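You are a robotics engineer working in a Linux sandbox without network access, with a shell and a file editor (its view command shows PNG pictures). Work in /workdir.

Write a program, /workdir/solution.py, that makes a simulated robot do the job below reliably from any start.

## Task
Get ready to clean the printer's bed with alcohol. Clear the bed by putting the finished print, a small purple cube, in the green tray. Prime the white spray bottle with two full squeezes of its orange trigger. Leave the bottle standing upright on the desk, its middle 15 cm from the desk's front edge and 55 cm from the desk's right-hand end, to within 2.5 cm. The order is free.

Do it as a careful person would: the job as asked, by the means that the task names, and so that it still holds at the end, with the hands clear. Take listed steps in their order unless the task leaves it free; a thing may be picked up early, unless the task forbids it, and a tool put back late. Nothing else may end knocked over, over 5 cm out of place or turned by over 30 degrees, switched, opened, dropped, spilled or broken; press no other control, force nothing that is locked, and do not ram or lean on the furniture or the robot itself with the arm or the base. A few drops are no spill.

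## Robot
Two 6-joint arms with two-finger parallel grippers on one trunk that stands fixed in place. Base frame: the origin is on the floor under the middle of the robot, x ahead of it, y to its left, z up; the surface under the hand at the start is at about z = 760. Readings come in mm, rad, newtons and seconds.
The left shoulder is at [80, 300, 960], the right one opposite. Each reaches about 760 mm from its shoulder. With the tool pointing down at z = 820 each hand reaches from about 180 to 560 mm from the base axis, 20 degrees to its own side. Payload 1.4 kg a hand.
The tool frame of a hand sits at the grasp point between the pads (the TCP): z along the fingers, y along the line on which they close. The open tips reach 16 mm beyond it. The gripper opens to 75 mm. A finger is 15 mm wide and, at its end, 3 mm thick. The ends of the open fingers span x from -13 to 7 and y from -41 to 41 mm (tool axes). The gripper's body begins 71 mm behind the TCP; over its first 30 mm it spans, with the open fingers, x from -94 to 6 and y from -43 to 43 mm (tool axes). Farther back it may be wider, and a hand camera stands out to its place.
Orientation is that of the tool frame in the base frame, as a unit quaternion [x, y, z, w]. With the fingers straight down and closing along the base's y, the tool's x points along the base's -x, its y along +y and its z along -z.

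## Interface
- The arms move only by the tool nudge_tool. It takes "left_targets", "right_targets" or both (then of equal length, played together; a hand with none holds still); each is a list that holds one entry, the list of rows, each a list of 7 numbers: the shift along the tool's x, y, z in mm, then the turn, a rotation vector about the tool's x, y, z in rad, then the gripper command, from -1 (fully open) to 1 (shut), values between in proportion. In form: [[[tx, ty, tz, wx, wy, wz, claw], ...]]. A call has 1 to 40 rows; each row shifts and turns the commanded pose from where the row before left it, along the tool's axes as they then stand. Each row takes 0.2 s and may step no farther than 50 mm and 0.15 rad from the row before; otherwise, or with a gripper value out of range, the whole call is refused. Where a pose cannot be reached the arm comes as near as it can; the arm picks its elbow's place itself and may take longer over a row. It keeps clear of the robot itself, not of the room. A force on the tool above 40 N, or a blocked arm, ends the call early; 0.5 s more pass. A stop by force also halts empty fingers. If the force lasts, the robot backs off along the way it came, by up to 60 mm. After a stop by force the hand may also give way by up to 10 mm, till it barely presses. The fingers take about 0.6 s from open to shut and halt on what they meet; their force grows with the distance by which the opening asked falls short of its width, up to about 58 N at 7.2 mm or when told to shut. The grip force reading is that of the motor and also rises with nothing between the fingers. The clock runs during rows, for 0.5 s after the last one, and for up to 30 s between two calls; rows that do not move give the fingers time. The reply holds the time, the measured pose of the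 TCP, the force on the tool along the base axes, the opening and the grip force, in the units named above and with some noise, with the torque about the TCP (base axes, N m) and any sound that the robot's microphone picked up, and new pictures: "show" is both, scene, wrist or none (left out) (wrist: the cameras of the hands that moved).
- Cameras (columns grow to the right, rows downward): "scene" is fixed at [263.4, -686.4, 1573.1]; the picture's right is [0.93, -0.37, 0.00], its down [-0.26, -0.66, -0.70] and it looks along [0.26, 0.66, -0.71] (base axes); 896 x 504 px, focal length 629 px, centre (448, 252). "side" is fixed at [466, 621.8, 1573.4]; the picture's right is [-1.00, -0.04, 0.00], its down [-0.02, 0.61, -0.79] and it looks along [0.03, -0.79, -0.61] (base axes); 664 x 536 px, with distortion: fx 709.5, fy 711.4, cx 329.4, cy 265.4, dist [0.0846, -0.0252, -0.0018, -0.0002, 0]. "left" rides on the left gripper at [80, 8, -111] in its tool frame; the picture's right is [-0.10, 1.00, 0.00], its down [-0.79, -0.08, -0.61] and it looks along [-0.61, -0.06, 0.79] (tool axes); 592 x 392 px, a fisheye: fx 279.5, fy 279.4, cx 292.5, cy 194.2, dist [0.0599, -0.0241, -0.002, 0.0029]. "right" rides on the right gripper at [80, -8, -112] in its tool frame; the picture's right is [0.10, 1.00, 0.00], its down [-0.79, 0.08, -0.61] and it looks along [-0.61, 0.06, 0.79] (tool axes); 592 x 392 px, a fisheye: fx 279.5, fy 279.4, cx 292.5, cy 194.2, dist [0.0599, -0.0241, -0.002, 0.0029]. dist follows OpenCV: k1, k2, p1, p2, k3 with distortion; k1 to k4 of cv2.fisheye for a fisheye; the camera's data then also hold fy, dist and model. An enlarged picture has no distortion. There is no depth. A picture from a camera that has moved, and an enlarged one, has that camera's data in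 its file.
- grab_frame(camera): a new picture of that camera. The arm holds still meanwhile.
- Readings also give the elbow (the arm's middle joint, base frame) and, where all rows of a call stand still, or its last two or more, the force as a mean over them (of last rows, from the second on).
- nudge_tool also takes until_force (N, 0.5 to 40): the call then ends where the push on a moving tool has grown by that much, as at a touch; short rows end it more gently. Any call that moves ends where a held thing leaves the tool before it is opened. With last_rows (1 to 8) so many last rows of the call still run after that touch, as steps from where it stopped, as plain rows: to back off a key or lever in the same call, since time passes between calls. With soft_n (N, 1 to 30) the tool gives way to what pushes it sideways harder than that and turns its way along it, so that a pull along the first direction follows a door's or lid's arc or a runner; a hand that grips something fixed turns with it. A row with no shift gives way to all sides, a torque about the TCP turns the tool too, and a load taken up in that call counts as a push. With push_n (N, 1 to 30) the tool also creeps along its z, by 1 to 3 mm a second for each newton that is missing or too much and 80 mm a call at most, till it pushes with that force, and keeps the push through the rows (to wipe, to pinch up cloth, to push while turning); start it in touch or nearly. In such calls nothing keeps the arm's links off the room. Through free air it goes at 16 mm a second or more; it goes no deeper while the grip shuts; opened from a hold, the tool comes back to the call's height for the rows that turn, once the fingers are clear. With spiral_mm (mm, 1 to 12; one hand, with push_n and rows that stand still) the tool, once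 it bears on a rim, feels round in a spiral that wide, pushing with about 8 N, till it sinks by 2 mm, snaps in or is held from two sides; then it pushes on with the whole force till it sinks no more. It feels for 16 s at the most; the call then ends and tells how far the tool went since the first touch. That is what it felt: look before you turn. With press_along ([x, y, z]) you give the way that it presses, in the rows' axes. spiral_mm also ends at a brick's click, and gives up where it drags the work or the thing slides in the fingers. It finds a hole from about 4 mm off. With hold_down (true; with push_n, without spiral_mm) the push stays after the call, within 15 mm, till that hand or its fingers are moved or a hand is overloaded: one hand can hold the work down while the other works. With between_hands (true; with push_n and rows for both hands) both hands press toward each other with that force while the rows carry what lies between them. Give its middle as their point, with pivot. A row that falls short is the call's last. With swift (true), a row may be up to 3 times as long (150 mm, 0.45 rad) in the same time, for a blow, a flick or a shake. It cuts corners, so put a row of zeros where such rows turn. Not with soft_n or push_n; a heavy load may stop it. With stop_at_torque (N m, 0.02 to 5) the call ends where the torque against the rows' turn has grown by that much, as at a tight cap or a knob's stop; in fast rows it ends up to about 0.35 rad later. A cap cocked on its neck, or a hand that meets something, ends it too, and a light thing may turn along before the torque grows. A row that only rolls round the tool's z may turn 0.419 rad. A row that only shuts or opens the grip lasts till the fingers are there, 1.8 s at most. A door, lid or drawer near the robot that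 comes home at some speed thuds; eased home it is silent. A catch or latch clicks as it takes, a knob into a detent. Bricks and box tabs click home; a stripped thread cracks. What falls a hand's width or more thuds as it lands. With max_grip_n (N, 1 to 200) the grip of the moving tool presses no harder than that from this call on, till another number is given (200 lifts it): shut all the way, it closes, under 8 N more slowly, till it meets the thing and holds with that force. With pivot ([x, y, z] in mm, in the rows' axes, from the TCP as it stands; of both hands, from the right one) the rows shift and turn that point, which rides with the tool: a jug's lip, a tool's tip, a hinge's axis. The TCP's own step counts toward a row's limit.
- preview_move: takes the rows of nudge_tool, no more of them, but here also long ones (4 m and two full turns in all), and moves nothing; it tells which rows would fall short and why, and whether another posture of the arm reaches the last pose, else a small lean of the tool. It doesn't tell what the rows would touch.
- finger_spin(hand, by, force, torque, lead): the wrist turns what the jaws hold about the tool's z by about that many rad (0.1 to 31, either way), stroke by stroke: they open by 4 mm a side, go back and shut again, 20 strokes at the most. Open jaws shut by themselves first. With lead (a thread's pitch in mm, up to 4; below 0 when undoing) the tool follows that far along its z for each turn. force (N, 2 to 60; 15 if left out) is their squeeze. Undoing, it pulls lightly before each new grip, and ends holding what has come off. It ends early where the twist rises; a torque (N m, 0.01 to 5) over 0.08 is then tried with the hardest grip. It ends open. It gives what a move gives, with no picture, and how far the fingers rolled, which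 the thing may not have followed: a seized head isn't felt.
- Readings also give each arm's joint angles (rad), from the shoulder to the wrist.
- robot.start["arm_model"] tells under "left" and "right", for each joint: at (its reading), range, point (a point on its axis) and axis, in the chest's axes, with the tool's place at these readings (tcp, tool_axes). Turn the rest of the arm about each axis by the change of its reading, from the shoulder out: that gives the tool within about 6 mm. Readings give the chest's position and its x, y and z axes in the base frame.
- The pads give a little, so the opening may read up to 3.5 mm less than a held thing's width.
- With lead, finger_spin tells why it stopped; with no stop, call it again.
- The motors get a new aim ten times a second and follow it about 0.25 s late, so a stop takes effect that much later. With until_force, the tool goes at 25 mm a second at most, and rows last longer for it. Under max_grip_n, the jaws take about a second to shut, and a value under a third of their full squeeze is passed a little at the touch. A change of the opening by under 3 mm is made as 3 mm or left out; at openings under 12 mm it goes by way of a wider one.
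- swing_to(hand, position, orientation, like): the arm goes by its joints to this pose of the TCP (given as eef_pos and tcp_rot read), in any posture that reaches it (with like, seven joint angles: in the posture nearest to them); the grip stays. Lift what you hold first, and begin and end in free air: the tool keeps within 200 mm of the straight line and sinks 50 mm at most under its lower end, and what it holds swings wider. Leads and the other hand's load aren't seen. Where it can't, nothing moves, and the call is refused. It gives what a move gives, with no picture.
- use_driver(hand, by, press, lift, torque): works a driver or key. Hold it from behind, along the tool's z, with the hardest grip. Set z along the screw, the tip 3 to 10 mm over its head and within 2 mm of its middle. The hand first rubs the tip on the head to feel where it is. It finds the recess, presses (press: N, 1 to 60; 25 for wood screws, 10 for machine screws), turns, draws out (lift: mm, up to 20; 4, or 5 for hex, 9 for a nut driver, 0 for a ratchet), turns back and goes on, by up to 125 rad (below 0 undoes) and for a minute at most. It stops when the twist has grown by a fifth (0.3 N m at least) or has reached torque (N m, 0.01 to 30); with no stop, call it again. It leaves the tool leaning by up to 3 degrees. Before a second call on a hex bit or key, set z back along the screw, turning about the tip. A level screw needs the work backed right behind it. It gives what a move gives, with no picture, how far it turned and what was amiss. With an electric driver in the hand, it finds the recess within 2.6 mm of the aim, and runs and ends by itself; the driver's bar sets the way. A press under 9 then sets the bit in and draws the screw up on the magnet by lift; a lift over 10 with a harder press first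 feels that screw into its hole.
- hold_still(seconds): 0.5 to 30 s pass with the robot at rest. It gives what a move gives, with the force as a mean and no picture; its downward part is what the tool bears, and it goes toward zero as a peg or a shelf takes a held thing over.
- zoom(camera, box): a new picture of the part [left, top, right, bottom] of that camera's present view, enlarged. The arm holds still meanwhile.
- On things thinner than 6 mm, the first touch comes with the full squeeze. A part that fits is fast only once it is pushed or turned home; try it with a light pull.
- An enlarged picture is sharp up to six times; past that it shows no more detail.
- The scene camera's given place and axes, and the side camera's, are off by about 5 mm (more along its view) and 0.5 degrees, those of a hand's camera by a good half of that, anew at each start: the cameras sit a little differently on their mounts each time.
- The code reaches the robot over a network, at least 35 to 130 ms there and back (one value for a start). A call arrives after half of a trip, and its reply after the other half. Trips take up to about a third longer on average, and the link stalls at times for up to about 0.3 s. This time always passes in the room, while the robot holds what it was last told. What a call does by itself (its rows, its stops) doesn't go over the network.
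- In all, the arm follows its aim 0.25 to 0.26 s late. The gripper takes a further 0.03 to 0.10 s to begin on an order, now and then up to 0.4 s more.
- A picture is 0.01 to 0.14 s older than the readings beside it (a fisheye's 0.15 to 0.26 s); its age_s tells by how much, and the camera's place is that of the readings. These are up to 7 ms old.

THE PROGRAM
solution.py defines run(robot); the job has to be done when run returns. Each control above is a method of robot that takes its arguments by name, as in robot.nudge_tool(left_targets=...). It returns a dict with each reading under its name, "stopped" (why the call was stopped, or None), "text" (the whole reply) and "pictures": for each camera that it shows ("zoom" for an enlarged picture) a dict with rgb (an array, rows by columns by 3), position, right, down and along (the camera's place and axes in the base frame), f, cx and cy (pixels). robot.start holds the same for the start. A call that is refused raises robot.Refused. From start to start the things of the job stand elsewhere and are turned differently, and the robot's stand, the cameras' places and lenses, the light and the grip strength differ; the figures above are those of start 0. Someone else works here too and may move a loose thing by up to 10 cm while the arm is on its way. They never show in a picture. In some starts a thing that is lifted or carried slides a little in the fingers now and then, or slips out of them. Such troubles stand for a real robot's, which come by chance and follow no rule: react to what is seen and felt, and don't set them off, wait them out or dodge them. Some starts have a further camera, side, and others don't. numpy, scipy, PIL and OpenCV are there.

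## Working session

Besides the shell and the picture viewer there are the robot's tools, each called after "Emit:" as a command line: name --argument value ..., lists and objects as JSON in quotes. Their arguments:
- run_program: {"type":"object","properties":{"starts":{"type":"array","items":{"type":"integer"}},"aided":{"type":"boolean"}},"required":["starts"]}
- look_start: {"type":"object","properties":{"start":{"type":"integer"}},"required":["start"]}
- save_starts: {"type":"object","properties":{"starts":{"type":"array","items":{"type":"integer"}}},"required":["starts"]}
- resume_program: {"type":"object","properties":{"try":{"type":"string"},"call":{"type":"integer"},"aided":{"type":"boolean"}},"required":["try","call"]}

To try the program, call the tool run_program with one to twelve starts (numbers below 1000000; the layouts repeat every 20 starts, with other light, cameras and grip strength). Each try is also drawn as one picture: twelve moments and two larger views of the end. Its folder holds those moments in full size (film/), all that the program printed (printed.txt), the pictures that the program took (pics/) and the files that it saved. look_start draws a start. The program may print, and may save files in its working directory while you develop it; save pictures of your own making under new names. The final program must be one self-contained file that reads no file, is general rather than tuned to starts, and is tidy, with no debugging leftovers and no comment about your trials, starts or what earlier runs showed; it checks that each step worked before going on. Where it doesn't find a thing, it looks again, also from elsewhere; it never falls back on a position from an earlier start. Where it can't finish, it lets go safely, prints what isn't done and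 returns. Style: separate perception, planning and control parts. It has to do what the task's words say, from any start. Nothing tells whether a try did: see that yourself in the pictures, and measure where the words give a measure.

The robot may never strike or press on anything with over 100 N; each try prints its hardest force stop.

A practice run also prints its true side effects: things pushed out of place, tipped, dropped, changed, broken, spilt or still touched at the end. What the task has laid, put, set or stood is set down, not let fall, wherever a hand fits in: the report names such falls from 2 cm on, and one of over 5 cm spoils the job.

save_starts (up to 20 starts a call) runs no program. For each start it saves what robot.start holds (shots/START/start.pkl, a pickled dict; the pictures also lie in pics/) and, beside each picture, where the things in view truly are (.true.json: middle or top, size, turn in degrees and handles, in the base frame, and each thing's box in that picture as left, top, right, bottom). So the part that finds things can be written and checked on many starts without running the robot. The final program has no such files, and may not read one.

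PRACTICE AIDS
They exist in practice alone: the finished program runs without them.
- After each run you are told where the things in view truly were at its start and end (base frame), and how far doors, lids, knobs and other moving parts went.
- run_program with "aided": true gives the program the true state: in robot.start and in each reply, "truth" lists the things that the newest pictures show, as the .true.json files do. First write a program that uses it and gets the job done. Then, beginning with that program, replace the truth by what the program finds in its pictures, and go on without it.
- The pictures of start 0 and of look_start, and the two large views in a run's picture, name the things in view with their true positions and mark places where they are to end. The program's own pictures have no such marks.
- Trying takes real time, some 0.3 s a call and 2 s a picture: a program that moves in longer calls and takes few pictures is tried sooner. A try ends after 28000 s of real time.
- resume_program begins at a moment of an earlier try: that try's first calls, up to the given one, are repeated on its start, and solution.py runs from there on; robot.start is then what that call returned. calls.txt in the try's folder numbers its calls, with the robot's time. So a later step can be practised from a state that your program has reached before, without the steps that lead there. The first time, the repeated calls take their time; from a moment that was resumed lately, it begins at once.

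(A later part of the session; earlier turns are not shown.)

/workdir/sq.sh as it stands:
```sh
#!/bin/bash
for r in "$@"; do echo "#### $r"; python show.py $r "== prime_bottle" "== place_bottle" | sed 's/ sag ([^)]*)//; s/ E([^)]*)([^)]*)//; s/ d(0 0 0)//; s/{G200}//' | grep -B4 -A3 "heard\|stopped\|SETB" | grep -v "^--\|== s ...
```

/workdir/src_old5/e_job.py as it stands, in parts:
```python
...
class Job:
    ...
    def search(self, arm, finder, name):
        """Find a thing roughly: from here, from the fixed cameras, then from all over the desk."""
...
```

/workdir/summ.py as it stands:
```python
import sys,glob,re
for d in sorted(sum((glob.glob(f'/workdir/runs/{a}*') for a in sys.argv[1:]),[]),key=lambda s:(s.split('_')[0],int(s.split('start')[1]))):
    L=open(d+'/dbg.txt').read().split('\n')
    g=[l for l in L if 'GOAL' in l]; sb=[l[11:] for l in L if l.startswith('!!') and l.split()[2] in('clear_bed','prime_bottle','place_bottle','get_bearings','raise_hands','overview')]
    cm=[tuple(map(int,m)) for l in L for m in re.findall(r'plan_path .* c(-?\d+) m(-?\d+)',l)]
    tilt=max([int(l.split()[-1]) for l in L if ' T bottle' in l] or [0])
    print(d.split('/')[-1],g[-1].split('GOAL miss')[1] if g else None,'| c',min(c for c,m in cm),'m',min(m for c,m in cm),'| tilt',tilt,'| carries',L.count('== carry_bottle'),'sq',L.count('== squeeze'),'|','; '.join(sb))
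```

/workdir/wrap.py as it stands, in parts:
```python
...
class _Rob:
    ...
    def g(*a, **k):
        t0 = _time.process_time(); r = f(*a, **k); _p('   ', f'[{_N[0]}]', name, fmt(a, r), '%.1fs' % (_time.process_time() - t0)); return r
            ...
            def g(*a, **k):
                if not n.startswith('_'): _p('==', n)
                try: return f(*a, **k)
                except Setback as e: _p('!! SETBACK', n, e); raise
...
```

Emit:
run_program --starts '[60,61,76,66,67,68,69,71,72,73]' --aided true

```text
start 60: the program ran to its end; ended at 188 s after 111 calls; force stops 0; side effects: none; picture: runs/030_start60/film.png
truly, at the start (base frame, mm): test cube middle [661.0, -180.0, 918.0], turned 6.0 degrees; finished parts tray middle [531.0, -306.0, 775.0], turned -169.0 degrees; alcohol spray trigger middle [682.0, 42.0, 940.0], turned to -0.0 degrees (shut 0.0, open 20.0); alcohol spray middle [682.0, 73.0, 872.0], turned 90.0 degrees; oak desk middle [796.0, 395.0, 380.0], turned -90.0 degrees; printed gear middle [484.0, -363.0, 767.0], turned -129.0 degrees; printed bracket middle [514.0, -261.0, 782.0], turned -157.0 degrees; test cube middle [562.0, -296.0, 774.0], turned -152.0 degrees; printed gear middle [569.0, -356.0, 767.0], turned -149.0 degrees; printed bracket middle [579.0, -245.0, 782.0], turned -169.0 degrees; test cube middle [598.0, -296.0, 774.0], turned -169.0 degrees; printed gear middle [612.0, -344.0, 767.0], turned -169.0 degrees; front right levelling wheel middle [680.0, -285.0, 875.0], turned to -0.0 degrees (shut -1080.0, open 1080.0); printed bracket middle [695.0, 290.0, 778.0], turned -66.0 degrees; front left levelling wheel middle [680.0, -113.0, 875.0], turned to -0.0 degrees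 (shut -1080.0, open 1080.0); test cube middle [710.0, 408.0, 770.0], turned -39.0 degrees
truly, at the end (base frame, mm): test cube middle [466.0, -298.0, 774.0], turned 15.0 degrees; finished parts tray middle [532.0, -306.0, 775.0], turned -169.0 degrees; alcohol spray trigger middle [512.0, 14.0, 940.0], turned to -0.0 degrees (shut 0.0, open 20.0); alcohol spray middle [521.0, 43.0, 872.0], turned 72.0 degrees; oak desk middle [796.0, 395.0, 380.0], turned -90.0 degrees; printed bracket middle [515.0, -261.0, 782.0], turned -157.0 degrees; printed gear middle [484.0, -363.0, 767.0], turned -129.0 degrees; test cube middle [562.0, -296.0, 774.0], turned -152.0 degrees; printed bracket middle [579.0, -245.0, 782.0], turned -169.0 degrees; test cube middle [599.0, -296.0, 774.0], turned -169.0 degrees; front left levelling wheel middle [680.0, -113.0, 875.0], turned to -0.0 degrees (shut -1080.0, open 1080.0); printed gear middle [570.0, -356.0, 767.0], turned -149.0 degrees; front right levelling wheel middle [680.0, -285.0, 875.0], turned to -0.0 degrees (shut -1080.0, open 1080.0); printed gear middle [613.0, -344.0, 767.0], turned -169.0 degrees; build sheet middle [762.0, -199.0, 907.0], turned -90.0 degrees; print bed middle [765.0, -199.0, 896.0], slid to 110.0 (shut -50.0, open 110.0)
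truly, parts that move: alcohol spray trigger turns from 0 (shut) to 20 (open) degrees: -0 at the start, -0 to 20 on the way, -0 at the end; front right levelling wheel turns from -1080 (shut) to 1080 (open) degrees: -0 at the start, -0 to -0 on the way, -0 at the end; front left levelling wheel turns from -1080 (shut) to 1080 (open) degrees: -0 at the start, -0 to -0 on the way, -0 at the end; print bed slides from -50 (shut) to 110 (open) mm: 110 at the start, 110 to 110 on the way, 110 at the end; printer start button slides from 0 (shut) to 2 (open) mm: -0 at the start, -0 to -0 on the way, -0 at the end; menu knob turns from 0 (shut) to 280 (open) degrees: 0 at the start, 0 to 0 on the way, 0 at the end; rear left levelling wheel turns from -1080 (shut) to 1080 (open) degrees: -0 at the start, -0 to -0 on the way, -0 at the end; left hot end fan turns from 0 (shut) to 360 (open) degrees: 0 at the start, 0 to 0 on the way, 0 at the end
Setback: the bottle has moved as the hand came near.
The job is done.

start 61: the program ran to its end; ended at 203 s after 109 calls; force stops 0; side effects: none; picture: runs/030_start61/film.png
truly, at the start (base frame, mm): test cube middle [691.0, -209.0, 918.0], turned -84.0 degrees; finished parts tray middle [616.0, -211.0, 775.0], turned -53.0 degrees; alcohol spray trigger middle [669.0, 2.0, 940.0], turned to -0.0 degrees (shut 0.0, open 20.0); alcohol spray middle [669.0, 33.0, 872.0], turned 90.0 degrees; oak desk middle [796.0, 345.0, 380.0], turned -90.0 degrees; printed bracket middle [540.0, -196.0, 782.0], turned -53.0 degrees; printed bracket middle [583.0, -246.0, 782.0], turned -41.0 degrees; test cube middle [594.0, -188.0, 774.0], turned -36.0 degrees; test cube middle [577.0, -155.0, 774.0],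 turned -53.0 degrees; front right levelling wheel middle [680.0, -335.0, 875.0], turned to -0.0 degrees (shut -1080.0, open 1080.0); printed gear middle [613.0, -121.0, 767.0], turned -53.0 degrees; printed gear middle [644.0, -155.0, 767.0], turned -33.0 degrees; front left levelling wheel middle [680.0, -163.0, 875.0], turned to -0.0 degrees (shut -1080.0, open 1080.0); printed gear middle [688.0, -228.0, 767.0], turned -13.0 degrees; printed bracket middle [695.0, 240.0, 778.0], turned -66.0 degrees; test cube middle [710.0, 358.0, 770.0], turned -39.0 degrees
truly, at the end (base frame, mm): test cube middle [603.0, -296.0, 774.0], turned -50.0 degrees; finished parts tray middle [616.0, -211.0, 775.0], turned -53.0 degrees; alcohol spray trigger middle [526.0, -39.0, 940.0], turned to -0.0 degrees (shut 0.0, open 20.0); alcohol spray middle [528.0, -8.0, 872.0], turned 86.0 degrees; oak desk middle [796.0, 345.0, 380.0], turned -90.0 degrees; printed bracket middle [540.0, -196.0, 782.0], turned -53.0 degrees; printed bracket middle [583.0, -246.0, 782.0], turned -41.0 degrees; test cube middle [577.0, -155.0, 774.0], turned -53.0 degrees; test cube middle [594.0, -188.0, 774.0], turned -36.0 degrees; front left levelling wheel middle [680.0, -163.0, 875.0], turned to -0.0 degrees (shut -1080.0, open 1080.0); front right levelling wheel middle [680.0, -335.0, 875.0], turned to -0.0 degrees (shut -1080.0, open 1080.0); printed gear middle [613.0, -121.0, 767.0], turned -53.0 degrees; printed gear middle [644.0, -155.0, 767.0], turned -33.0 degrees; printed gear middle [688.0, -228.0, 767.0], turned -13.0 degrees; build sheet middle [762.0, -249.0, 907.0], turned -90.0 degrees; print bed middle [765.0, -249.0, 896.0], slid to 110.0 (shut -50.0, open 110.0)
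truly, parts that move: alcohol spray trigger turns from 0 (shut) to 20 (open) degrees: -0 at the start, -0 to 20 on the way, -0 at the end; front right levelling wheel turns from -1080 (shut) to 1080 (open) degrees: -0 at the start, -0 to -0 on the way, -0 at the end; front left levelling wheel turns from -1080 (shut) to 1080 (open) degrees: -0 at the start, -0 to -0 on the way, -0 at the end; print bed slides from -50 (shut) to 110 (open) mm: 110 at the start, 110 to 110 on the way, 110 at the end; printer start button slides from 0 (shut) to 2 (open) mm: -0 at the start, -0 to -0 on the way, -0 at the end; menu knob turns from 0 (shut) to 280 (open) degrees: 0 at the start, 0 to 0 on the way, 0 at the end; rear left levelling wheel turns from -1080 (shut) to 1080 (open) degrees: -0 at the start, -0 to -0 on the way, -0 at the end; left hot end fan turns from 0 (shut) to 360 (open) degrees: 0 at the start, 0 to 0 on the way, 0 at the end
The job is done.

start 76: the program ran to its end; ended at 200 s after 119 calls; force stops 0; side effects: none; picture: runs/030_start76/film.png
truly, at the start (base frame, mm): test cube middle [628.0, -103.0, 918.0], turned -93.0 degrees; finished parts tray middle [486.0, -283.0, 775.0], turned -153.0 degrees; alcohol spray trigger middle [602.0, 160.0, 940.0], turned to -0.0 degrees (shut 0.0, open 20.0); alcohol spray middle [602.0, 191.0, 872.0], turned 90.0 degrees; oak desk middle [746.0, 395.0, 380.0], turned -90.0 degrees; printed gear middle [456.0, -351.0, 767.0], turned -113.0 degrees; printed bracket middle [458.0, -245.0, 782.0], turned -141.0 degrees; test cube middle [513.0, -265.0, 774.0], turned -136.0 degrees; printed gear middle [536.0, -320.0, 767.0], turned -133.0 degrees; printed bracket middle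 [515.0, -211.0, 782.0], turned -153.0 degrees; test cube middle [548.0, -255.0, 774.0], turned -153.0 degrees; printed gear middle [575.0, -297.0, 767.0], turned -153.0 degrees; front right levelling wheel middle [630.0, -285.0, 875.0], turned to -0.0 degrees (shut -1080.0, open 1080.0); printed bracket middle [645.0, 290.0, 778.0], turned -66.0 degrees; front left levelling wheel middle [630.0, -113.0, 875.0], turned to -0.0 degrees (shut -1080.0, open 1080.0); test cube middle [660.0, 408.0, 770.0], turned -39.0 degrees
truly, at the end (base frame, mm): test cube middle [416.0, -288.0, 774.0], turned -58.0 degrees; finished parts tray middle [486.0, -283.0, 775.0], turned -153.0 degrees; alcohol spray trigger middle [472.0, 4.0, 940.0], turned to -0.0 degrees (shut 0.0, open 20.0); alcohol spray middle [476.0, 34.0, 872.0], turned 81.0 degrees; oak desk middle [746.0, 395.0, 380.0], turned -90.0 degrees; printed bracket middle [458.0, -245.0, 782.0], turned -141.0 degrees; printed bracket middle [515.0, -211.0, 782.0], turned -153.0 degrees; test cube middle [513.0, -265.0, 774.0], turned -136.0 degrees; printed gear middle [456.0, -351.0, 767.0], turned -113.0 degrees; test cube middle [548.0, -255.0, 774.0], turned -153.0 degrees; front left levelling wheel middle [630.0, -113.0, 875.0], turned to 0.0 degrees (shut -1080.0, open 1080.0); printed gear middle [536.0, -320.0, 767.0], turned -133.0 degrees; front right levelling wheel middle [630.0, -285.0, 875.0], turned to 0.0 degrees (shut -1080.0, open 1080.0); printed gear middle [575.0, -297.0, 767.0], turned -153.0 degrees; printed bracket middle [645.0, 290.0, 778.0], turned -66.0 degrees; build sheet middle [712.0, -199.0, 907.0], turned -90.0 degrees
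truly, parts that move: alcohol spray trigger turns from 0 (shut) to 20 (open) degrees: -0 at the start, -0 to 18.6 on the way, -0 at the end; front right levelling wheel turns from -1080 (shut) to 1080 (open) degrees: -0 at the start, -0 to -0 on the way, 0 at the end; front left levelling wheel turns from -1080 (shut) to 1080 (open) degrees: -0 at the start, -0 to -0 on the way, 0 at the end; print bed slides from -50 (shut) to 110 (open) mm: 110 at the start, 110 to 110 on the way, 110 at the end; printer start button slides from 0 (shut) to 2 (open) mm: -0 at the start, -0 to -0 on the way, -0 at the end; menu knob turns from 0 (shut) to 280 (open) degrees: 0 at the start, 0 to 0 on the way, 0 at the end; left hot end fan turns from 0 (shut) to 360 (open) degrees: 0 at the start, 0 to 0 on the way, 0 at the end; rear left levelling wheel turns from -1080 (shut) to 1080 (open) degrees: -0 at the start, -0 to -0 on the way, 0 at the end
Setback: the left arm was stopped in row 2 (left hand): the held thing left the tool; the commanded pose is now the measured one.
Setback: the left arm was stopped in row 2 (left hand): the held thing left the tool; the commanded pose is now the measured one.
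The job is done.

start 66: the program ran to its end; ended at 221 s after 142 calls; force stops 0; side effects: none; picture: runs/030_start66/film.png
truly, at the start (base frame, mm): test cube middle [677.0, -93.0, 918.0], turned -130.0 degrees; finished parts tray middle [539.0, -300.0, 775.0], turned -136.0 degrees; alcohol spray trigger middle [512.0, 201.0, 940.0], turned to -0.0 degrees (shut 0.0, open 20.0); alcohol spray middle [512.0, 232.0, 872.0], turned 90.0 degrees; oak desk middle [796.0, 395.0, 380.0], turned -90.0 degrees; printed bracket middle [500.0, -272.0, 782.0], turned -124.0 degrees; printed gear middle [531.0, -373.0, 767.0], turned -96.0 degrees; test cube middle [559.0, -275.0, 774.0], turned -119.0 degrees; printed bracket middle [545.0, -223.0, 782.0], turned -136.0 degrees; test cube middle [590.0, -255.0, 774.0], turned -136.0 degrees; printed gear middle [598.0, -321.0, 767.0], turned -116.0 degrees; printed gear middle [628.0, -286.0, 767.0], turned -136.0 degrees; front right levelling wheel middle [680.0, -285.0, 875.0], turned to -0.0 degrees (shut -1080.0, open 1080.0); printed bracket middle [695.0, 290.0, 778.0], turned -66.0 degrees; front left levelling wheel middle [680.0, -113.0, 875.0], turned to -0.0 degrees (shut -1080.0, open 1080.0); test cube middle [710.0, 408.0, 770.0], turned -39.0 degrees
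truly, at the end (base frame, mm): test cube middle [481.0, -328.0, 774.0], turned -136.0 degrees; finished parts tray middle [539.0, -300.0, 775.0], turned -136.0 degrees; alcohol spray trigger middle [519.0, 15.0, 940.0], turned to -0.0 degrees (shut 0.0, open 20.0); alcohol spray middle [532.0, 43.0, 872.0], turned 65.0 degrees; oak desk middle [796.0, 395.0, 380.0], turned -90.0 degrees; printed bracket middle [501.0, -272.0, 782.0], turned -124.0 degrees; printed bracket middle [545.0, -223.0, 782.0], turned -136.0 degrees; test cube middle [559.0, -275.0, 774.0], turned -119.0 degrees; test cube middle [590.0, -255.0, 774.0], turned -136.0 degrees; printed gear middle [531.0, -373.0, 767.0], turned -96.0 degrees; front left levelling wheel middle [680.0, -113.0, 875.0], turned to 0.0 degrees (shut -1080.0, open 1080.0); front right levelling wheel middle [680.0, -285.0, 875.0], turned to 0.0 degrees (shut -1080.0, open 1080.0); printed gear middle [598.0, -321.0, 767.0], turned -116.0 degrees; printed gear middle [628.0, -286.0, 767.0], turned -136.0 degrees; build sheet middle [762.0, -199.0, 907.0], turned -90.0 degrees; print bed middle [765.0, -199.0, 896.0], slid to 110.0 (shut -50.0, open 110.0)
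truly, parts that move: alcohol spray trigger turns from 0 (shut) to 20 (open) degrees: -0 at the start, -0 to 20 on the way, -0 at the end; front right levelling wheel turns from -1080 (shut) to 1080 (open) degrees: -0 at the start, -0 to -0 on the way, 0 at the end; front left levelling wheel turns from -1080 (shut) to 1080 (open) degrees: -0 at the start, -0 to -0 on the way, 0 at the end; print bed slides from -50 (shut) to 110 (open) mm: 110 at the start, 110 to 110 on the way, 110 at the end; printer start button slides from 0 (shut) to 2 (open) mm: -0 at the start, -0 to -0 on the way, -0 at the end; menu knob turns from 0 (shut) to 280 (open) degrees: 0 at the start, 0 to 0 on the way, 0 at the end; left hot end fan turns from 0 (shut) to 360 (open) degrees: 0 at the start, 0 to 0 on the way, 0 at the end; rear left levelling wheel turns from -1080 (shut) to 1080 (open) degrees: -0 at the start, -0 to -0 on the way, 0 at the end
Setback: the bottle has slipped in the fingers.
The job is done.

start 67: the program ran to its end; ended at 191 s after 112 calls; force stops 0; side effects: none; picture: runs/030_start67/film.png
truly, at the start (base frame, mm): test cube middle [621.0, -213.0, 918.0], turned 126.0 degrees; finished parts tray middle [520.0, -205.0, 775.0], turned -22.0 degrees; alcohol spray trigger middle [486.0, 56.0, 940.0], turned to -0.0 degrees (shut 0.0, open 20.0); alcohol spray middle [486.0, 87.0, 872.0], turned 90.0 degrees; oak desk middle [746.0, 345.0, 380.0], turned -90.0 degrees; printed bracket middle [447.0, -230.0, 782.0], turned -22.0 degrees; printed bracket middle [510.0, -252.0, 782.0], turned -10.0 degrees; test cube middle [458.0, -177.0, 774.0], turned -22.0 degrees; test cube middle [489.0, -197.0, 774.0], turned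 -5.0 degrees; printed gear middle [472.0, -129.0, 767.0], turned -22.0 degrees; printed gear middle [515.0, -143.0, 767.0], turned -2.0 degrees; printed gear middle [590.0, -183.0, 767.0], turned 18.0 degrees; front left levelling wheel middle [630.0, -163.0, 875.0], turned to -0.0 degrees (shut -1080.0, open 1080.0); printed bracket middle [645.0, 240.0, 778.0], turned -66.0 degrees; test cube middle [660.0, 358.0, 770.0], turned -39.0 degrees; build sheet middle [711.0, -249.0, 907.0], turned -90.0 degrees
truly, at the end (base frame, mm): test cube middle [543.0, -206.0, 774.0], turned 145.0 degrees; finished parts tray middle [520.0, -205.0, 775.0], turned -22.0 degrees; alcohol spray trigger middle [474.0, -41.0, 940.0], turned to -0.0 degrees (shut 0.0, open 20.0); alcohol spray middle [479.0, -10.0, 872.0], turned 81.0 degrees; oak desk middle [746.0, 345.0, 380.0], turned -90.0 degrees; printed bracket middle [447.0, -230.0, 782.0], turned -22.0 degrees; test cube middle [458.0, -177.0, 774.0], turned -22.0 degrees; test cube middle [489.0, -197.0, 774.0], turned -5.0 degrees; printed bracket middle [510.0, -252.0, 782.0], turned -10.0 degrees; printed gear middle [472.0, -129.0, 767.0], turned -22.0 degrees; printed gear middle [515.0, -143.0, 767.0], turned -2.0 degrees; front left levelling wheel middle [630.0, -163.0, 875.0], turned to -0.0 degrees (shut -1080.0, open 1080.0); front right levelling wheel middle [630.0, -335.0, 875.0], turned to -0.0 degrees (shut -1080.0, open 1080.0); printed gear middle [590.0, -183.0, 767.0], turned 18.0 degrees; printed bracket middle [645.0, 240.0, 778.0], turned -66.0 degrees; build sheet middle [712.0, -249.0, 907.0], turned -90.0 degrees
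truly, parts that move: alcohol spray trigger turns from 0 (shut) to 20 (open) degrees: -0 at the start, -0 to 19.1 on the way, -0 at the end; front left levelling wheel turns from -1080 (shut) to 1080 (open) degrees: -0 at the start, -0 to -0 on the way, -0 at the end; print bed slides from -50 (shut) to 110 (open) mm: 110 at the start, 110 to 110 on the way, 110 at the end; printer start button slides from 0 (shut) to 2 (open) mm: -0 at the start, -0 to -0 on the way, -0 at the end; front right levelling wheel turns from -1080 (shut) to 1080 (open) degrees: -0 at the start, -0 to -0 on the way, -0 at the end; menu knob turns from 0 (shut) to 280 (open) degrees: 0 at the start, 0 to 0 on the way, 0 at the end; rear left levelling wheel turns from -1080 (shut) to 1080 (open) degrees: -0 at the start, -0 to -0 on the way, -0 at the end; light bar switch turns from -13 (shut) to 13 (open) degrees: 13 at the start, 13 to 13 on the way, 13 at the end
Setback: the left arm was stopped in row 2 (left hand): the held thing left the tool; the commanded pose is now the measured one.
Setback: the left arm was stopped in row 2 (left hand): the held thing left the tool; the commanded pose is now the measured one.
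The job is done.

start 68: the program ran to its end; ended at 187 s after 110 calls; force stops 0; side effects: none; picture: runs/030_start68/film.png
truly, at the start (base frame, mm): test cube middle [690.0, -104.0, 918.0], turned -154.0 degrees; finished parts tray middle [472.0, -137.0, 775.0], turned -2.0 degrees; alcohol spray trigger middle [616.0, 25.0, 940.0], turned to -0.0 degrees (shut 0.0, open 20.0); alcohol spray middle [616.0, 56.0, 872.0], turned 90.0 degrees; oak desk middle [796.0, 395.0, 380.0], turned -90.0 degrees; printed bracket middle [412.0, -186.0, 782.0], turned -2.0 degrees; printed bracket middle [478.0, -184.0, 782.0], turned 10.0 degrees; test cube middle [440.0, -140.0, 774.0], turned 15.0 degrees; test cube middle [404.0, -132.0, 774.0], turned -2.0 degrees; printed gear middle [401.0, -82.0, 767.0], turned -2.0 degrees; printed gear middle [446.0, -80.0, 767.0], turned 18.0 degrees; printed gear middle [531.0, -92.0, 767.0], turned 38.0 degrees; front right levelling wheel middle [680.0, -285.0, 875.0], turned to -0.0 degrees (shut -1080.0, open 1080.0); printed bracket middle [695.0, 290.0, 778.0], turned -66.0 degrees; front left levelling wheel middle [680.0, -113.0, 875.0], turned to -0.0 degrees (shut -1080.0, open 1080.0); test cube middle [710.0, 408.0, 770.0], turned -39.0 degrees
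truly, at the end (base frame, mm): test cube middle [540.0, -155.0, 774.0], turned -156.0 degrees; finished parts tray middle [472.0, -137.0, 775.0], turned -2.0 degrees; alcohol spray trigger middle [525.0, 7.0, 940.0], turned to -0.0 degrees (shut 0.0, open 20.0); alcohol spray middle [527.0, 37.0, 872.0], turned 87.0 degrees; oak desk middle [796.0, 395.0, 380.0], turned -90.0 degrees; printed bracket middle [412.0, -186.0, 782.0], turned -2.0 degrees; test cube middle [404.0, -132.0, 774.0], turned -2.0 degrees; test cube middle [440.0, -140.0, 774.0], turned 15.0 degrees; printed bracket middle [478.0, -184.0, 782.0], turned 10.0 degrees; printed gear middle [401.0, -82.0, 767.0], turned -2.0 degrees; printed gear middle [446.0, -80.0, 767.0], turned 18.0 degrees; printed gear middle [531.0, -92.0, 767.0], turned 38.0 degrees; front left levelling wheel middle [680.0, -113.0, 875.0], turned to -0.0 degrees (shut -1080.0, open 1080.0); front right levelling wheel middle [680.0, -285.0, 875.0], turned to -0.0 degrees (shut -1080.0, open 1080.0); build sheet middle [762.0, -199.0, 907.0], turned -90.0 degrees; print bed middle [765.0, -199.0, 896.0], slid to 110.0 (shut -50.0, open 110.0)
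truly, parts that move: alcohol spray trigger turns from 0 (shut) to 20 (open) degrees: -0 at the start, -0 to 20 on the way, -0 at the end; front right levelling wheel turns from -1080 (shut) to 1080 (open) degrees: -0 at the start, -0 to -0 on the way, -0 at the end; front left levelling wheel turns from -1080 (shut) to 1080 (open) degrees: -0 at the start, -0 to -0 on the way, -0 at the end; print bed slides from -50 (shut) to 110 (open) mm: 110 at the start, 110 to 110 on the way, 110 at the end; printer start button slides from 0 (shut) to 2 (open) mm: -0 at the start, -0 to -0 on the way, -0 at the end; menu knob turns from 0 (shut) to 280 (open) degrees: 0 at the start, 0 to 0 on the way, 0 at the end; left hot end fan turns from 0 (shut) to 360 (open) degrees: 0 at the start, 0 to 0 on the way, 0 at the end; light bar switch turns from -13 (shut) to 13 (open) degrees: 13 at the start, 13 to 13 on the way, 13 at the end
The job is done.

start 69: the program ran to its end; ended at 198 s after 124 calls; force stops 0; side effects: none; picture: runs/030_start69/film.png
truly, at the start (base frame, mm): test cube middle [711.0, -234.0, 918.0], turned -145.0 degrees; finished parts tray middle [546.0, -322.0, 775.0], turned 41.0 degrees; alcohol spray trigger middle [626.0, 106.0, 940.0], turned to -0.0 degrees (shut 0.0, open 20.0); alcohol spray middle [626.0, 137.0, 872.0], turned 90.0 degrees; oak desk middle [846.0, 345.0, 380.0], turned -90.0 degrees; printed gear middle [457.0, -330.0, 767.0], turned 41.0 degrees; printed gear middle [488.0, -298.0, 767.0], turned 61.0 degrees; test cube middle [492.0, -364.0, 774.0], turned 41.0 degrees; test cube middle [524.0, -346.0, 774.0], turned 58.0 degrees; printed bracket middle [535.0, -398.0, 782.0], turned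 41.0 degrees; printed gear middle [559.0, -249.0, 767.0], turned 81.0 degrees; printed bracket middle [583.0, -352.0, 782.0], turned 53.0 degrees; front right levelling wheel middle [730.0, -335.0, 875.0], turned to -0.0 degrees (shut -1080.0, open 1080.0); front left levelling wheel middle [730.0, -163.0, 875.0], turned to -0.0 degrees (shut -1080.0, open 1080.0); printed bracket middle [745.0, 240.0, 778.0], turned -66.0 degrees; test cube middle [760.0, 358.0, 770.0], turned -39.0 degrees
truly, at the end (base frame, mm): test cube middle [599.0, -292.0, 774.0], turned 132.0 degrees; finished parts tray middle [546.0, -322.0, 775.0], turned 41.0 degrees; alcohol spray trigger middle [586.0, -40.0, 940.0], turned to -0.0 degrees (shut 0.0, open 20.0); alcohol spray middle [587.0, -9.0, 872.0], turned 87.0 degrees; oak desk middle [846.0, 345.0, 380.0], turned -90.0 degrees; printed gear middle [457.0, -330.0, 767.0], turned 41.0 degrees; printed gear middle [488.0, -298.0, 767.0], turned 61.0 degrees; test cube middle [492.0, -364.0, 774.0], turned 41.0 degrees; test cube middle [524.0, -346.0, 774.0], turned 58.0 degrees; printed gear middle [559.0, -249.0, 767.0], turned 81.0 degrees; printed bracket middle [535.0, -398.0, 782.0], turned 41.0 degrees; printed bracket middle [583.0, -352.0, 782.0], turned 53.0 degrees; front left levelling wheel middle [730.0, -163.0, 875.0], turned to 0.0 degrees (shut -1080.0, open 1080.0); front right levelling wheel middle [730.0, -335.0, 875.0], turned to 0.0 degrees (shut -1080.0, open 1080.0); build sheet middle [812.0, -249.0, 907.0], turned -90.0 degrees; print bed middle [815.0, -249.0, 896.0], slid to 110.0 (shut -50.0, open 110.0)
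truly, parts that move: alcohol spray trigger turns from 0 (shut) to 20 (open) degrees: -0 at the start, -0 to 20 on the way, -0 at the end; front right levelling wheel turns from -1080 (shut) to 1080 (open) degrees: -0 at the start, -0 to -0 on the way, 0 at the end; front left levelling wheel turns from -1080 (shut) to 1080 (open) degrees: -0 at the start, -0 to -0 on the way, 0 at the end; print bed slides from -50 (shut) to 110 (open) mm: 110 at the start, 110 to 110 on the way, 110 at the end; menu knob turns from 0 (shut) to 280 (open) degrees: 0 at the start, 0 to 0 on the way, 0 at the end; rear left levelling wheel turns from -1080 (shut) to 1080 (open) degrees: -0 at the start, -0 to -0 on the way, 0 at the end; light bar switch turns from -13 (shut) to 13 (open) degrees: 13 at the start, 13 to 13 on the way, 13 at the end; left hot end fan turns from 0 (shut) to 360 (open) degrees: 0 at the start, 0 to 0 on the way, 0 at the end
Setback: the cube has moved as the hand came near.
The job is done.

start 71: the program ran to its end; ended at 190 s after 118 calls; force stops 0; side effects: none; picture: runs/030_start71/film.png
truly, at the start (base frame, mm): test cube middle [630.0, -169.0, 918.0], turned 118.0 degrees; finished parts tray middle [417.0, -131.0, 775.0], turned 5.0 degrees; alcohol spray trigger middle [508.0, 121.0, 940.0], turned to -0.0 degrees (shut 0.0, open 20.0); alcohol spray middle [508.0, 152.0, 872.0], turned 90.0 degrees; oak desk middle [746.0, 395.0, 380.0], turned -90.0 degrees; printed bracket middle [364.0, -187.0, 782.0], turned 5.0 degrees; printed bracket middle [429.0, -177.0, 782.0], turned 17.0 degrees; test cube middle [385.0, -138.0, 774.0], turned 22.0 degrees; test cube middle [349.0, -134.0, 774.0], turned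 5.0 degrees; front right levelling wheel middle [630.0, -285.0, 875.0], turned to -0.0 degrees (shut -1080.0, open 1080.0); printed gear middle [340.0, -86.0, 767.0], turned 5.0 degrees; printed gear middle [384.0, -78.0, 767.0], turned 25.0 degrees; printed gear middle [470.0, -79.0, 767.0], turned 45.0 degrees; printed bracket middle [645.0, 290.0, 778.0], turned -66.0 degrees; front left levelling wheel middle [630.0, -113.0, 875.0], turned to -0.0 degrees (shut -1080.0, open 1080.0); test cube middle [660.0, 408.0, 770.0], turned -39.0 degrees
truly, at the end (base frame, mm): test cube middle [479.0, -143.0, 774.0], turned 117.0 degrees; finished parts tray middle [417.0, -131.0, 775.0], turned 5.0 degrees; alcohol spray trigger middle [477.0, 5.0, 940.0], turned to -0.0 degrees (shut 0.0, open 20.0); alcohol spray middle [478.0, 36.0, 872.0], turned 89.0 degrees; oak desk middle [746.0, 395.0, 380.0], turned -90.0 degrees; printed bracket middle [364.0, -187.0, 782.0], turned 5.0 degrees; test cube middle [349.0, -134.0, 774.0], turned 5.0 degrees; test cube middle [385.0, -138.0, 774.0], turned 22.0 degrees; printed gear middle [340.0, -86.0, 767.0], turned 5.0 degrees; printed bracket middle [429.0, -177.0, 782.0], turned 17.0 degrees; printed gear middle [384.0, -78.0, 767.0], turned 25.0 degrees; printed gear middle [470.0, -79.0, 767.0], turned 45.0 degrees; front left levelling wheel middle [630.0, -113.0, 875.0], turned to 0.0 degrees (shut -1080.0, open 1080.0); front right levelling wheel middle [630.0, -285.0, 875.0], turned to 0.0 degrees (shut -1080.0, open 1080.0); printed bracket middle [645.0, 290.0, 778.0], turned -66.0 degrees; build sheet middle [712.0, -199.0, 907.0], turned -90.0 degrees
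truly, parts that move: alcohol spray trigger turns from 0 (shut) to 20 (open) degrees: -0 at the start, -0 to 20 on the way, -0 at the end; front right levelling wheel turns from -1080 (shut) to 1080 (open) degrees: -0 at the start, -0 to -0 on the way, 0 at the end; front left levelling wheel turns from -1080 (shut) to 1080 (open) degrees: -0 at the start, -0 to -0 on the way, 0 at the end; print bed slides from -50 (shut) to 110 (open) mm: 110 at the start, 110 to 110 on the way, 110 at the end; printer start button slides from 0 (shut) to 2 (open) mm: -0 at the start, -0 to -0 on the way, -0 at the end; menu knob turns from 0 (shut) to 280 (open) degrees: 0 at the start, 0 to 0 on the way, 0 at the end; rear left levelling wheel turns from -1080 (shut) to 1080 (open) degrees: -0 at the start, -0 to -0 on the way, 0 at the end; light bar switch turns from -13 (shut) to 13 (open) degrees: 13 at the start, 13 to 13 on the way, 13 at the end
Setback: the cube has moved as the hand came near.
The job is done.

start 72: the program ran to its end; ended at 200 s after 122 calls; force stops 0; side effects: none; picture: runs/030_start72/film.png
truly, at the start (base frame, mm): test cube middle [664.0, -132.0, 918.0], turned -163.0 degrees; finished parts tray middle [557.0, -312.0, 775.0], turned -76.0 degrees; alcohol spray trigger middle [628.0, 90.0, 940.0], turned to -0.0 degrees (shut 0.0, open 20.0); alcohol spray middle [628.0, 121.0, 872.0], turned 90.0 degrees; oak desk middle [796.0, 395.0, 380.0], turned -90.0 degrees; printed bracket middle [493.0, -268.0, 782.0], turned -76.0 degrees; printed bracket middle [513.0, -331.0, 782.0], turned -64.0 degrees; test cube middle [545.0, -282.0, 774.0], turned -59.0 degrees; test cube middle [543.0, -245.0, 774.0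], turned -76.0 degrees; printed gear middle [589.0, -228.0, 767.0], turned -76.0 degrees; printed gear middle [604.0, -271.0, 767.0], turned -56.0 degrees; printed gear middle [617.0, -356.0, 767.0], turned -36.0 degrees; front right levelling wheel middle [680.0, -285.0, 875.0], turned to -0.0 degrees (shut -1080.0, open 1080.0); printed bracket middle [695.0, 290.0, 778.0], turned -66.0 degrees; front left levelling wheel middle [680.0, -113.0, 875.0], turned to -0.0 degrees (shut -1080.0, open 1080.0); test cube middle [710.0, 408.0, 770.0], turned -39.0 degrees
truly, at the end (base frame, mm): test cube middle [557.0, -373.0, 774.0], turned 136.0 degrees; finished parts tray middle [557.0, -312.0, 775.0], turned -76.0 degrees; alcohol spray trigger middle [525.0, 7.0, 940.0], turned to -0.0 degrees (shut 0.0, open 20.0); alcohol spray middle [526.0, 38.0, 872.0], turned 88.0 degrees; oak desk middle [796.0, 395.0, 380.0], turned -90.0 degrees; printed bracket middle [493.0, -268.0, 782.0], turned -76.0 degrees; test cube middle [543.0, -245.0, 774.0], turned -76.0 degrees; printed bracket middle [513.0, -331.0, 782.0], turned -64.0 degrees; test cube middle [545.0, -282.0, 774.0], turned -59.0 degrees; printed gear middle [589.0, -228.0, 767.0], turned -76.0 degrees; printed gear middle [604.0, -271.0, 767.0], turned -56.0 degrees; front left levelling wheel middle [680.0, -113.0, 875.0], turned to 0.0 degrees (shut -1080.0, open 1080.0); front right levelling wheel middle [680.0, -285.0, 875.0], turned to 0.0 degrees (shut -1080.0, open 1080.0); printed gear middle [617.0, -356.0, 767.0], turned -36.0 degrees; build sheet middle [762.0, -199.0, 907.0], turned -90.0 degrees; print bed middle [765.0, -199.0, 896.0], slid to 110.0 (shut -50.0, open 110.0)
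truly, parts that move: alcohol spray trigger turns from 0 (shut) to 20 (open) degrees: -0 at the start, -0 to 20 on the way, -0 at the end; front right levelling wheel turns from -1080 (shut) to 1080 (open) degrees: -0 at the start, -0 to -0 on the way, 0 at the end; front left levelling wheel turns from -1080 (shut) to 1080 (open) degrees: -0 at the start, -0 to -0 on the way, 0 at the end; print bed slides from -50 (shut) to 110 (open) mm: 110 at the start, 110 to 110 on the way, 110 at the end; menu knob turns from 0 (shut) to 280 (open) degrees: 0 at the start, 0 to 0 on the way, 0 at the end; printer start button slides from 0 (shut) to 2 (open) mm: -0 at the start, -0 to -0 on the way, -0 at the end; rear left levelling wheel turns from -1080 (shut) to 1080 (open) degrees: -0 at the start, -0 to -0 on the way, 0 at the end; left hot end fan turns from 0 (shut) to 360 (open) degrees: 0 at the start, 0 to 0 on the way, 0 at the end
Setback: the cube has moved as the hand came near.
The job is done.

start 73: the program ran to its end; ended at 179 s after 109 calls; force stops 0; side effects: none; picture: runs/030_start73/film.png
truly, at the start (base frame, mm): test cube middle [667.0, -142.0, 918.0], turned -150.0 degrees; finished parts tray middle [484.0, -304.0, 775.0], turned -138.0 degrees; alcohol spray trigger middle [636.0, 100.0, 940.0], turned to -0.0 degrees (shut 0.0, open 20.0); alcohol spray middle [636.0, 131.0, 872.0], turned 90.0 degrees; oak desk middle [796.0, 395.0, 380.0], turned -90.0 degrees; printed bracket middle [446.0, -275.0, 782.0], turned -126.0 degrees; test cube middle [505.0, -280.0, 774.0], turned -121.0 degrees; printed gear middle [473.0, -377.0, 767.0], turned -98.0 degrees; printed bracket middle [493.0, -227.0, 782.0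], turned -138.0 degrees; test cube middle [536.0, -260.0, 774.0], turned -138.0 degrees; printed gear middle [542.0, -327.0, 767.0], turned -118.0 degrees; printed gear middle [573.0, -293.0, 767.0], turned -138.0 degrees; front right levelling wheel middle [680.0, -285.0, 875.0], turned to -0.0 degrees (shut -1080.0, open 1080.0); printed bracket middle [695.0, 290.0, 778.0], turned -66.0 degrees; front left levelling wheel middle [680.0, -113.0, 875.0], turned to -0.0 degrees (shut -1080.0, open 1080.0); test cube middle [710.0, 408.0, 770.0], turned -39.0 degrees
truly, at the end (base frame, mm): test cube middle [419.0, -326.0, 774.0], turned -138.0 degrees; finished parts tray middle [484.0, -304.0, 775.0], turned -138.0 degrees; alcohol spray trigger middle [530.0, 13.0, 940.0], turned to -0.0 degrees (shut 0.0, open 20.0); alcohol spray middle [533.0, 44.0, 872.0], turned 85.0 degrees; oak desk middle [796.0, 395.0, 380.0], turned -90.0 degrees; printed bracket middle [446.0, -275.0, 782.0], turned -126.0 degrees; printed bracket middle [493.0, -227.0, 782.0], turned -138.0 degrees; test cube middle [505.0, -280.0, 774.0], turned -121.0 degrees; test cube middle [536.0, -260.0, 774.0], turned -138.0 degrees; printed gear middle [473.0, -377.0, 767.0], turned -98.0 degrees; printed gear middle [542.0, -327.0, 767.0], turned -118.0 degrees; printed gear middle [573.0, -293.0, 767.0], turned -138.0 degrees; front left levelling wheel middle [680.0, -113.0, 875.0], turned to -0.0 degrees (shut -1080.0, open 1080.0); front right levelling wheel middle [680.0, -285.0, 875.0], turned to -0.0 degrees (shut -1080.0, open 1080.0); build sheet middle [761.0, -199.0, 907.0], turned -90.0 degrees; print bed middle [765.0, -199.0, 896.0], slid to 110.0 (shut -50.0, open 110.0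)
truly, parts that move: alcohol spray trigger turns from 0 (shut) to 20 (open) degrees: -0 at the start, -0 to 20 on the way, -0 at the end; front right levelling wheel turns from -1080 (shut) to 1080 (open) degrees: -0 at the start, -0 to -0 on the way, -0 at the end; front left levelling wheel turns from -1080 (shut) to 1080 (open) degrees: -0 at the start, -0 to -0 on the way, -0 at the end; print bed slides from -50 (shut) to 110 (open) mm: 110 at the start, 110 to 110 on the way, 110 at the end; menu knob turns from 0 (shut) to 280 (open) degrees: 0 at the start, 0 to 0 on the way, 0 at the end; printer start button slides from 0 (shut) to 2 (open) mm: -0 at the start, -0 to -0 on the way, -0 at the end; rear left levelling wheel turns from -1080 (shut) to 1080 (open) degrees: -0 at the start, -0 to -0 on the way, -0 at the end; light bar switch turns from -13 (shut) to 13 (open) degrees: 13 at the start, 13 to 13 on the way, 13 at the end
The job is done.
```

```bash
cd /workdir && python summ.py 030 | cut -c1-150; for s in 76 67; do sed -n '/== prime_bottle/,/== place_bottle/p' runs/030_start$s/dbg.txt | grep -v "miss (\|find_\|plan_" | sed 's/ E([^)]*)([^)]*)//; s/; the commanded pose.*one//' | awk '/== squeeze/{c=7} c&&c--' | cut -c1-200; echo; done;  sed -n '/== prime_bottle/,/== place_bottle/p' runs/030_start73/dbg.txt | grep -v "miss (\|find_\|plan_" | sed 's/ E([^)]*)([^)]*)//' | awk '/== squeeze/{c=9} c&&c--' | cut -c1-200
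```

```text
030_start60  seen (-3.8 8.4) true (-8.2 5.4) | c 16 m 18 | tilt 3 | carries 1 sq 2 | prime_bottle the bottle has moved as the hand came near
030_start61  seen (-0.1 5.7) true (-1.8 4.5) | c 3 m 23 | tilt 2 | carries 1 sq 2 | 
030_start66  seen (2.5 6.0) true (3.1 5.3) | c 7 m 4 | tilt 5 | carries 2 sq 2 | place_bottle the bottle has slipped in the fingers
030_start67  seen (0.4 2.3) true (-0.6 2.5) | c -3 m 14 | tilt 2 | carries 1 sq 2 | prime_bottle the left arm was stopped in row 2 (left hand): the he
030_start68  seen (1.1 2.6) true (-2.9 -0.5) | c 11 m 21 | tilt 3 | carries 1 sq 2 | 
030_start69  seen (7.7 3.8) true (7.1 3.5) | c 7 m 18 | tilt 2 | carries 1 sq 2 | clear_bed the cube has moved as the hand came near
030_start71  seen (1.6 1.5) true (-2.0 -1.5) | c 9 m 14 | tilt 2 | carries 1 sq 2 | clear_bed the cube has moved as the hand came near
030_start72  seen (0.9 4.3) true (-3.9 0.5) | c 8 m 24 | tilt 2 | carries 1 sq 2 | clear_bed the cube has moved as the hand came near
030_start73  seen (2.2 6.2) true (3.2 6.5) | c 16 m 23 | tilt 1 | carries 1 sq 2 | 
030_start76  seen (-0.1 -0.6) true (-3.6 -3.5) | c 16 m 20 | tilt 1 | carries 1 sq 2 | prime_bottle the left arm was stopped in row 2 (left hand): the
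== squeeze
  48 95.7 l n2 d(0 0 0) -> (604.0 185.1 911.2) y1 p5 F(-4 0 1) w63.0 g0.3 {'max_grip_n': 200} 
  49 97.2 l n4 d(0 0 0) -> (604.3 187.8 910.8) y2 p5 F(-1 -1 0) w52.7 g15.1 {'max_grip_n': 200} stopped in row 2 (left hand): the held thing left the tool heard: click
      T trig 18.6
      T bottle [602.0, 188.0, 873.0] 89.0 tilt 1
  50 98.0 swing (604 188 911) -> (604.3 187.7 910.8) F(-1 0 1) w52.7 g15.4  
!! SETBACK squeeze the left arm was stopped in row 2 (left hand): the held thing left the tool
== squeeze
  64 120.0 l n2 d(0 0 0) -> (603.0 183.6 910.5) y-2 p5 F(-3 1 1) w63.0 g0.1 {'max_grip_n': 200} 
      T bottle [601.0, 189.0, 872.0] 85.0 tilt 0
  65 121.0 l n4 d(0 0 0) -> (603.3 185.9 909.7) y-2 p5 F(0 -1 2) w52.7 g15.6 {'max_grip_n': 200} stopped in row 2 (left hand): the held thing left the tool heard: click
      T trig 18.5
      T bottle [601.0, 187.0, 873.0] 84.0 tilt 0
  66 121.8 swing (603 186 910) -> (603.2 186.1 909.7) F(0 1 -1) w52.7 g14.9  

== squeeze
  47 81.6 l n2 d(0 0 0) -> (485.1 79.4 914.5) y2 p5 F(-3 2 1) w62.9 g0.2 {'max_grip_n': 200} 
  48 82.6 l n4 d(0 0 0) -> (485.2 81.0 913.6) y2 p5 F(-2 1 1) w53.3 g11.8 {'max_grip_n': 200} stopped in row 2 (left hand): the held thing left the tool heard: click
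      T trig 17.6
      T bottle [486.0, 84.0, 872.0] 89.0 tilt 0
  49 83.4 swing (485 81 914) -> (485.0 80.9 913.6) F(-1 0 0) w53.3 g12.1  
!! SETBACK squeeze the left arm was stopped in row 2 (left hand): the held thing left the tool
== squeeze
  63 106.3 l n2 d(0 0 0) -> (482.3 78.5 914.7) y-1 p5 F(-2 0 2) w62.9 g0.5 {'max_grip_n': 200} 
  64 107.8 l n4 d(0 0 0) -> (482.4 80.8 913.4) y-1 p5 F(0 -1 0) w52.5 g12.6 {'max_grip_n': 200} stopped in row 2 (left hand): the held thing left the tool heard: click
      T trig 19.1
      T bottle [485.0, 83.0, 872.0] 86.0 tilt 0
  65 108.5 swing (482 81 913) -> (482.4 80.8 913.4) F(1 0 1) w52.5 g12.8  
!! SETBACK squeeze the left arm was stopped in row 2 (left hand): the held thing left the tool

== squeeze
  49 86.7 l n2 d(0 0 0) -> (628.8 124.7 929.9) y1 p2 F(-4 0 1) w62.9 g0.5 {'max_grip_n': 200} 
  50 88.2 l n4 d(0 0 0) -> (629.2 126.4 929.4) y1 p2 F(-3 0 2) w51.9 g21.6 {'max_grip_n': 200}  heard: click
      T trig 20.0
      T bottle [637.0, 127.0, 873.0] 89.0 tilt 1
  51 89.4 l n2 d(0 0 0) -> (629.1 126.3 929.3) y1 p2 F(-3 1 2) w51.6 g42.3 {'max_grip_n': 200} 
  52 91.0 l n4 d(0 0 0) -> (628.9 121.5 928.2) y0 p2 F(-2 1 2) w62.9 g0.6 {'max_grip_n': 200} 
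      T trig -0.0
      T bottle [636.0, 127.0, 872.0] 89.0 tilt 0
== squeeze
  55 94.3 l n2 d(0 0 0) -> (629.1 121.8 928.2) y0 p2 F(-1 0 1) w63.2 g0.1 {'max_grip_n': 200} 
  56 96.2 l n4 d(0 0 0) -> (629.4 124.7 927.9) y1 p2 F(-2 1 2) w51.6 g22.1 {'max_grip_n': 200}  heard: click
      T trig 20.0
      T bottle [636.0, 124.0, 873.0] 88.0 tilt 1
  57 97.3 l n2 d(0 0 0) -> (629.4 124.6 927.9) y1 p2 F(-2 1 2) w51.3 g41.4 {'max_grip_n': 200} 
  58 98.9 l n4 d(0 0 0) -> (629.0 121.6 928.6) y0 p2 F(-2 1 1) w63.2 g0.1 {'max_grip_n': 200} 
      T trig -0.0
      T bottle [636.0, 125.0, 873.0] 88.0 tilt 1
```

```bash
cd /workdir && cat > t83.py <<'E'
import glob,re,sys,collections
C=collections.Counter()
for d in sorted(sum((glob.glob(f'/workdir/runs/{a}*') for a in sys.argv[1:]),[])):
    L=open(d+'/dbg.txt').read().split('== squeeze')[1:]
    for s in L:
        s=re.split(r'again|== |!! ',s)[0]
        t=max([float(x) for x in re.findall(r'T trig (\S+)',s)] or [0]); w=min(float(x) for x in re.findall(r' w([\d.]+) g',s)); g=max(float(x) for x in re.findall(r' g([\d.]+)',s))
        C[t>=19.95]+=1
        if t<19.95 or w<50.5 or 'click' not in s or 'stopped' in s: print(d.split('/')[-1],'trig',t,'w',w,'g',g,'click' in s,'stopped' in s)
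print(C)
E
python t83.py 024 025 026 027 030
```

```text
024_start40 trig 5.1 w 59.2 g 9.5 True True
024_start46 trig 18.7 w 52.6 g 18.6 True True
025_start57 trig 10.7 w 53.6 g 7.8 True True
030_start67 trig 17.6 w 53.3 g 12.1 True True
030_start67 trig 19.1 w 52.5 g 12.8 True True
030_start76 trig 18.6 w 52.7 g 15.4 True True
030_start76 trig 18.6 w 52.7 g 15.6 True True
Counter({True: 83, False: 7})
```

```bash
cd /workdir && for s in 024_start40 025_start57; do grep -v "miss (\|find_\|plan_" runs/$s/dbg.txt| sed 's/ E([^)]*)([^)]*)//; s/; the commanded pose.*one//' | awk '/== squeeze/{c=8} c&&c--' | cut -c1-190; echo; done
```

```text
== squeeze
  59 100.8 l n2 d(0 0 0) -> (674.8 63.5 924.1) y3 p2 F(-5 2 1) w63.3 g0.5 {'max_grip_n': 200} 
      T bottle [682.0, 73.0, 872.0] 89.0 tilt 0
  60 102.7 l n4 d(0 0 0) -> (675.6 66.3 923.0) y3 p3 F(-3 -0 2) w51.8 g33.8 {'max_grip_n': 200}  heard: click
      T trig 20.0
      T bottle [683.0, 70.0, 873.0] 89.0 tilt 1
  61 103.7 l n2 d(0 0 0) -> (675.6 66.3 923.0) y3 p3 F(-2 2 1) w51.4 g57.4 {'max_grip_n': 200} 
  62 105.3 l n4 d(0 0 0) -> (675.6 64.9 923.4) y3 p3 F(-3 0 1) w62.5 g0.1 {'max_grip_n': 200} 
== squeeze
  66 109.5 l n2 d(0 0 0) -> (675.5 60.5 922.7) y2 p3 F(-2 1 2) w62.9 g1.6 {'max_grip_n': 200} 
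      T bottle [682.0, 70.0, 873.0] 88.0 tilt 1
  67 111.1 l n4 d(0 0 0) -> (676.0 62.6 922.6) y2 p3 F(-0 0 1) w59.2 g9.5 {'max_grip_n': 200} stopped in row 1 (left hand): the held thing left the tool heard: click
      T trig 5.1
      T bottle [682.0, 68.0, 874.0] 87.0 tilt 3
  68 111.9 swing (676 63 923) -> (675.7 61.9 922.7) F(-0 -1 -0) w59.6 g9.2  
      T trig 4.8

== squeeze
  56 91.2 l n2 d(0 0 0) -> (618.0 30.6 910.7) y3 p5 F(-4 3 0) w62.9 g0.1 {'max_grip_n': 200} 
  57 93.2 l n4 d(0 0 0) -> (618.3 32.8 909.7) y3 p6 F(-3 1 2) w51.6 g30.5 {'max_grip_n': 200}  heard: click
      T trig 20.0
      T bottle [616.0, 35.0, 873.0] 90.0 tilt 1
  58 94.1 l n2 d(0 0 0) -> (618.3 32.8 909.7) y3 p6 F(-3 2 1) w51.6 g49.2 {'max_grip_n': 200} 
  59 95.7 l n4 d(0 0 0) -> (618.4 29.5 909.6) y2 p6 F(-3 2 1) w62.6 g0.9 {'max_grip_n': 200} 
      T trig -0.0
== squeeze
  63 100.0 l n2 d(0 0 0) -> (614.6 30.1 907.0) y2 p6 F(3 -2 -3) w62.6 g0.5 {'max_grip_n': 200} 
  64 101.7 l n4 d(0 0 0) -> (613.5 32.5 903.5) y2 p6 F(-0 -1 1) w55.1 g6.6 {'max_grip_n': 200} stopped in row 2 (left hand): the held thing left the tool heard: click
      T trig 8.7
      T bottle [617.0, 37.0, 873.0] 90.0 tilt 1
  65 102.5 swing (614 32 903) -> (613.4 32.5 903.1) F(-0 0 -1) w53.6 g7.8  
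      T trig 10.7
!! SETBACK squeeze the left arm was stopped in row 2 (left hand): the held thing left the tool
```

```bash
cd /workdir; cat > t84.py <<'E'
import glob,re,sys,collections
out=[]
for d in sorted(glob.glob('/workdir/runs/*/dbg.txt')):
    L=open(d).read().split('\n'); t=0; 
    for i,l in enumerate(L):
        if 'T trig' in l: t=float(l.split()[-1])
        if 'click' in l:
            n=next((float(x.split()[-1]) for x in L[i+1:i+3] if 'T trig' in x),t)
            m=re.search(r' w([\d.]+) g([\d.]+)',l)
            if n<19.9 or t>0.5: out.append(f"{d.split('/')[-2]} {t}->{n} w{m[1]} g{m[2]} {'STOP '+l.split('stopped')[1][:10] if 'stopped' in l else ''}")
print(len(out)); print('\n'.join(out[:70]))
E
python t84.py
```

```text
15
008_start0 0->19.7 w46.0 g8.8 STOP  in row 6 
008_start0 -0.0->19.0 w46.1 g8.9 STOP  in row 6 
010_start0 -0.0->15.7 w46.0 g6.8 STOP  in row 6 
014_start7 0->0 w0.0 g44.4 
017_start7 0->0 w35.5 g0.4 STOP  in row 4 
024_start40 -0.0->5.1 w59.2 g9.5 STOP  in row 1 
024_start45 -0.0->19.7 w51.6 g22.6 
024_start46 -0.0->18.6 w52.6 g18.6 STOP  in row 2 
025_start55 20.0->-0.0 w63.8 g0.2 
025_start57 -0.0->8.7 w55.1 g6.6 STOP  in row 2 
026_start58 20.0->-0.0 w63.9 g0.2 
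030_start67 0->17.6 w53.3 g11.8 STOP  in row 2 
030_start67 -0.0->19.1 w52.5 g12.6 STOP  in row 2 
030_start76 0->18.6 w52.7 g15.1 STOP  in row 2 
030_start76 -0.0->18.5 w52.7 g15.6 STOP  in row 2 
```

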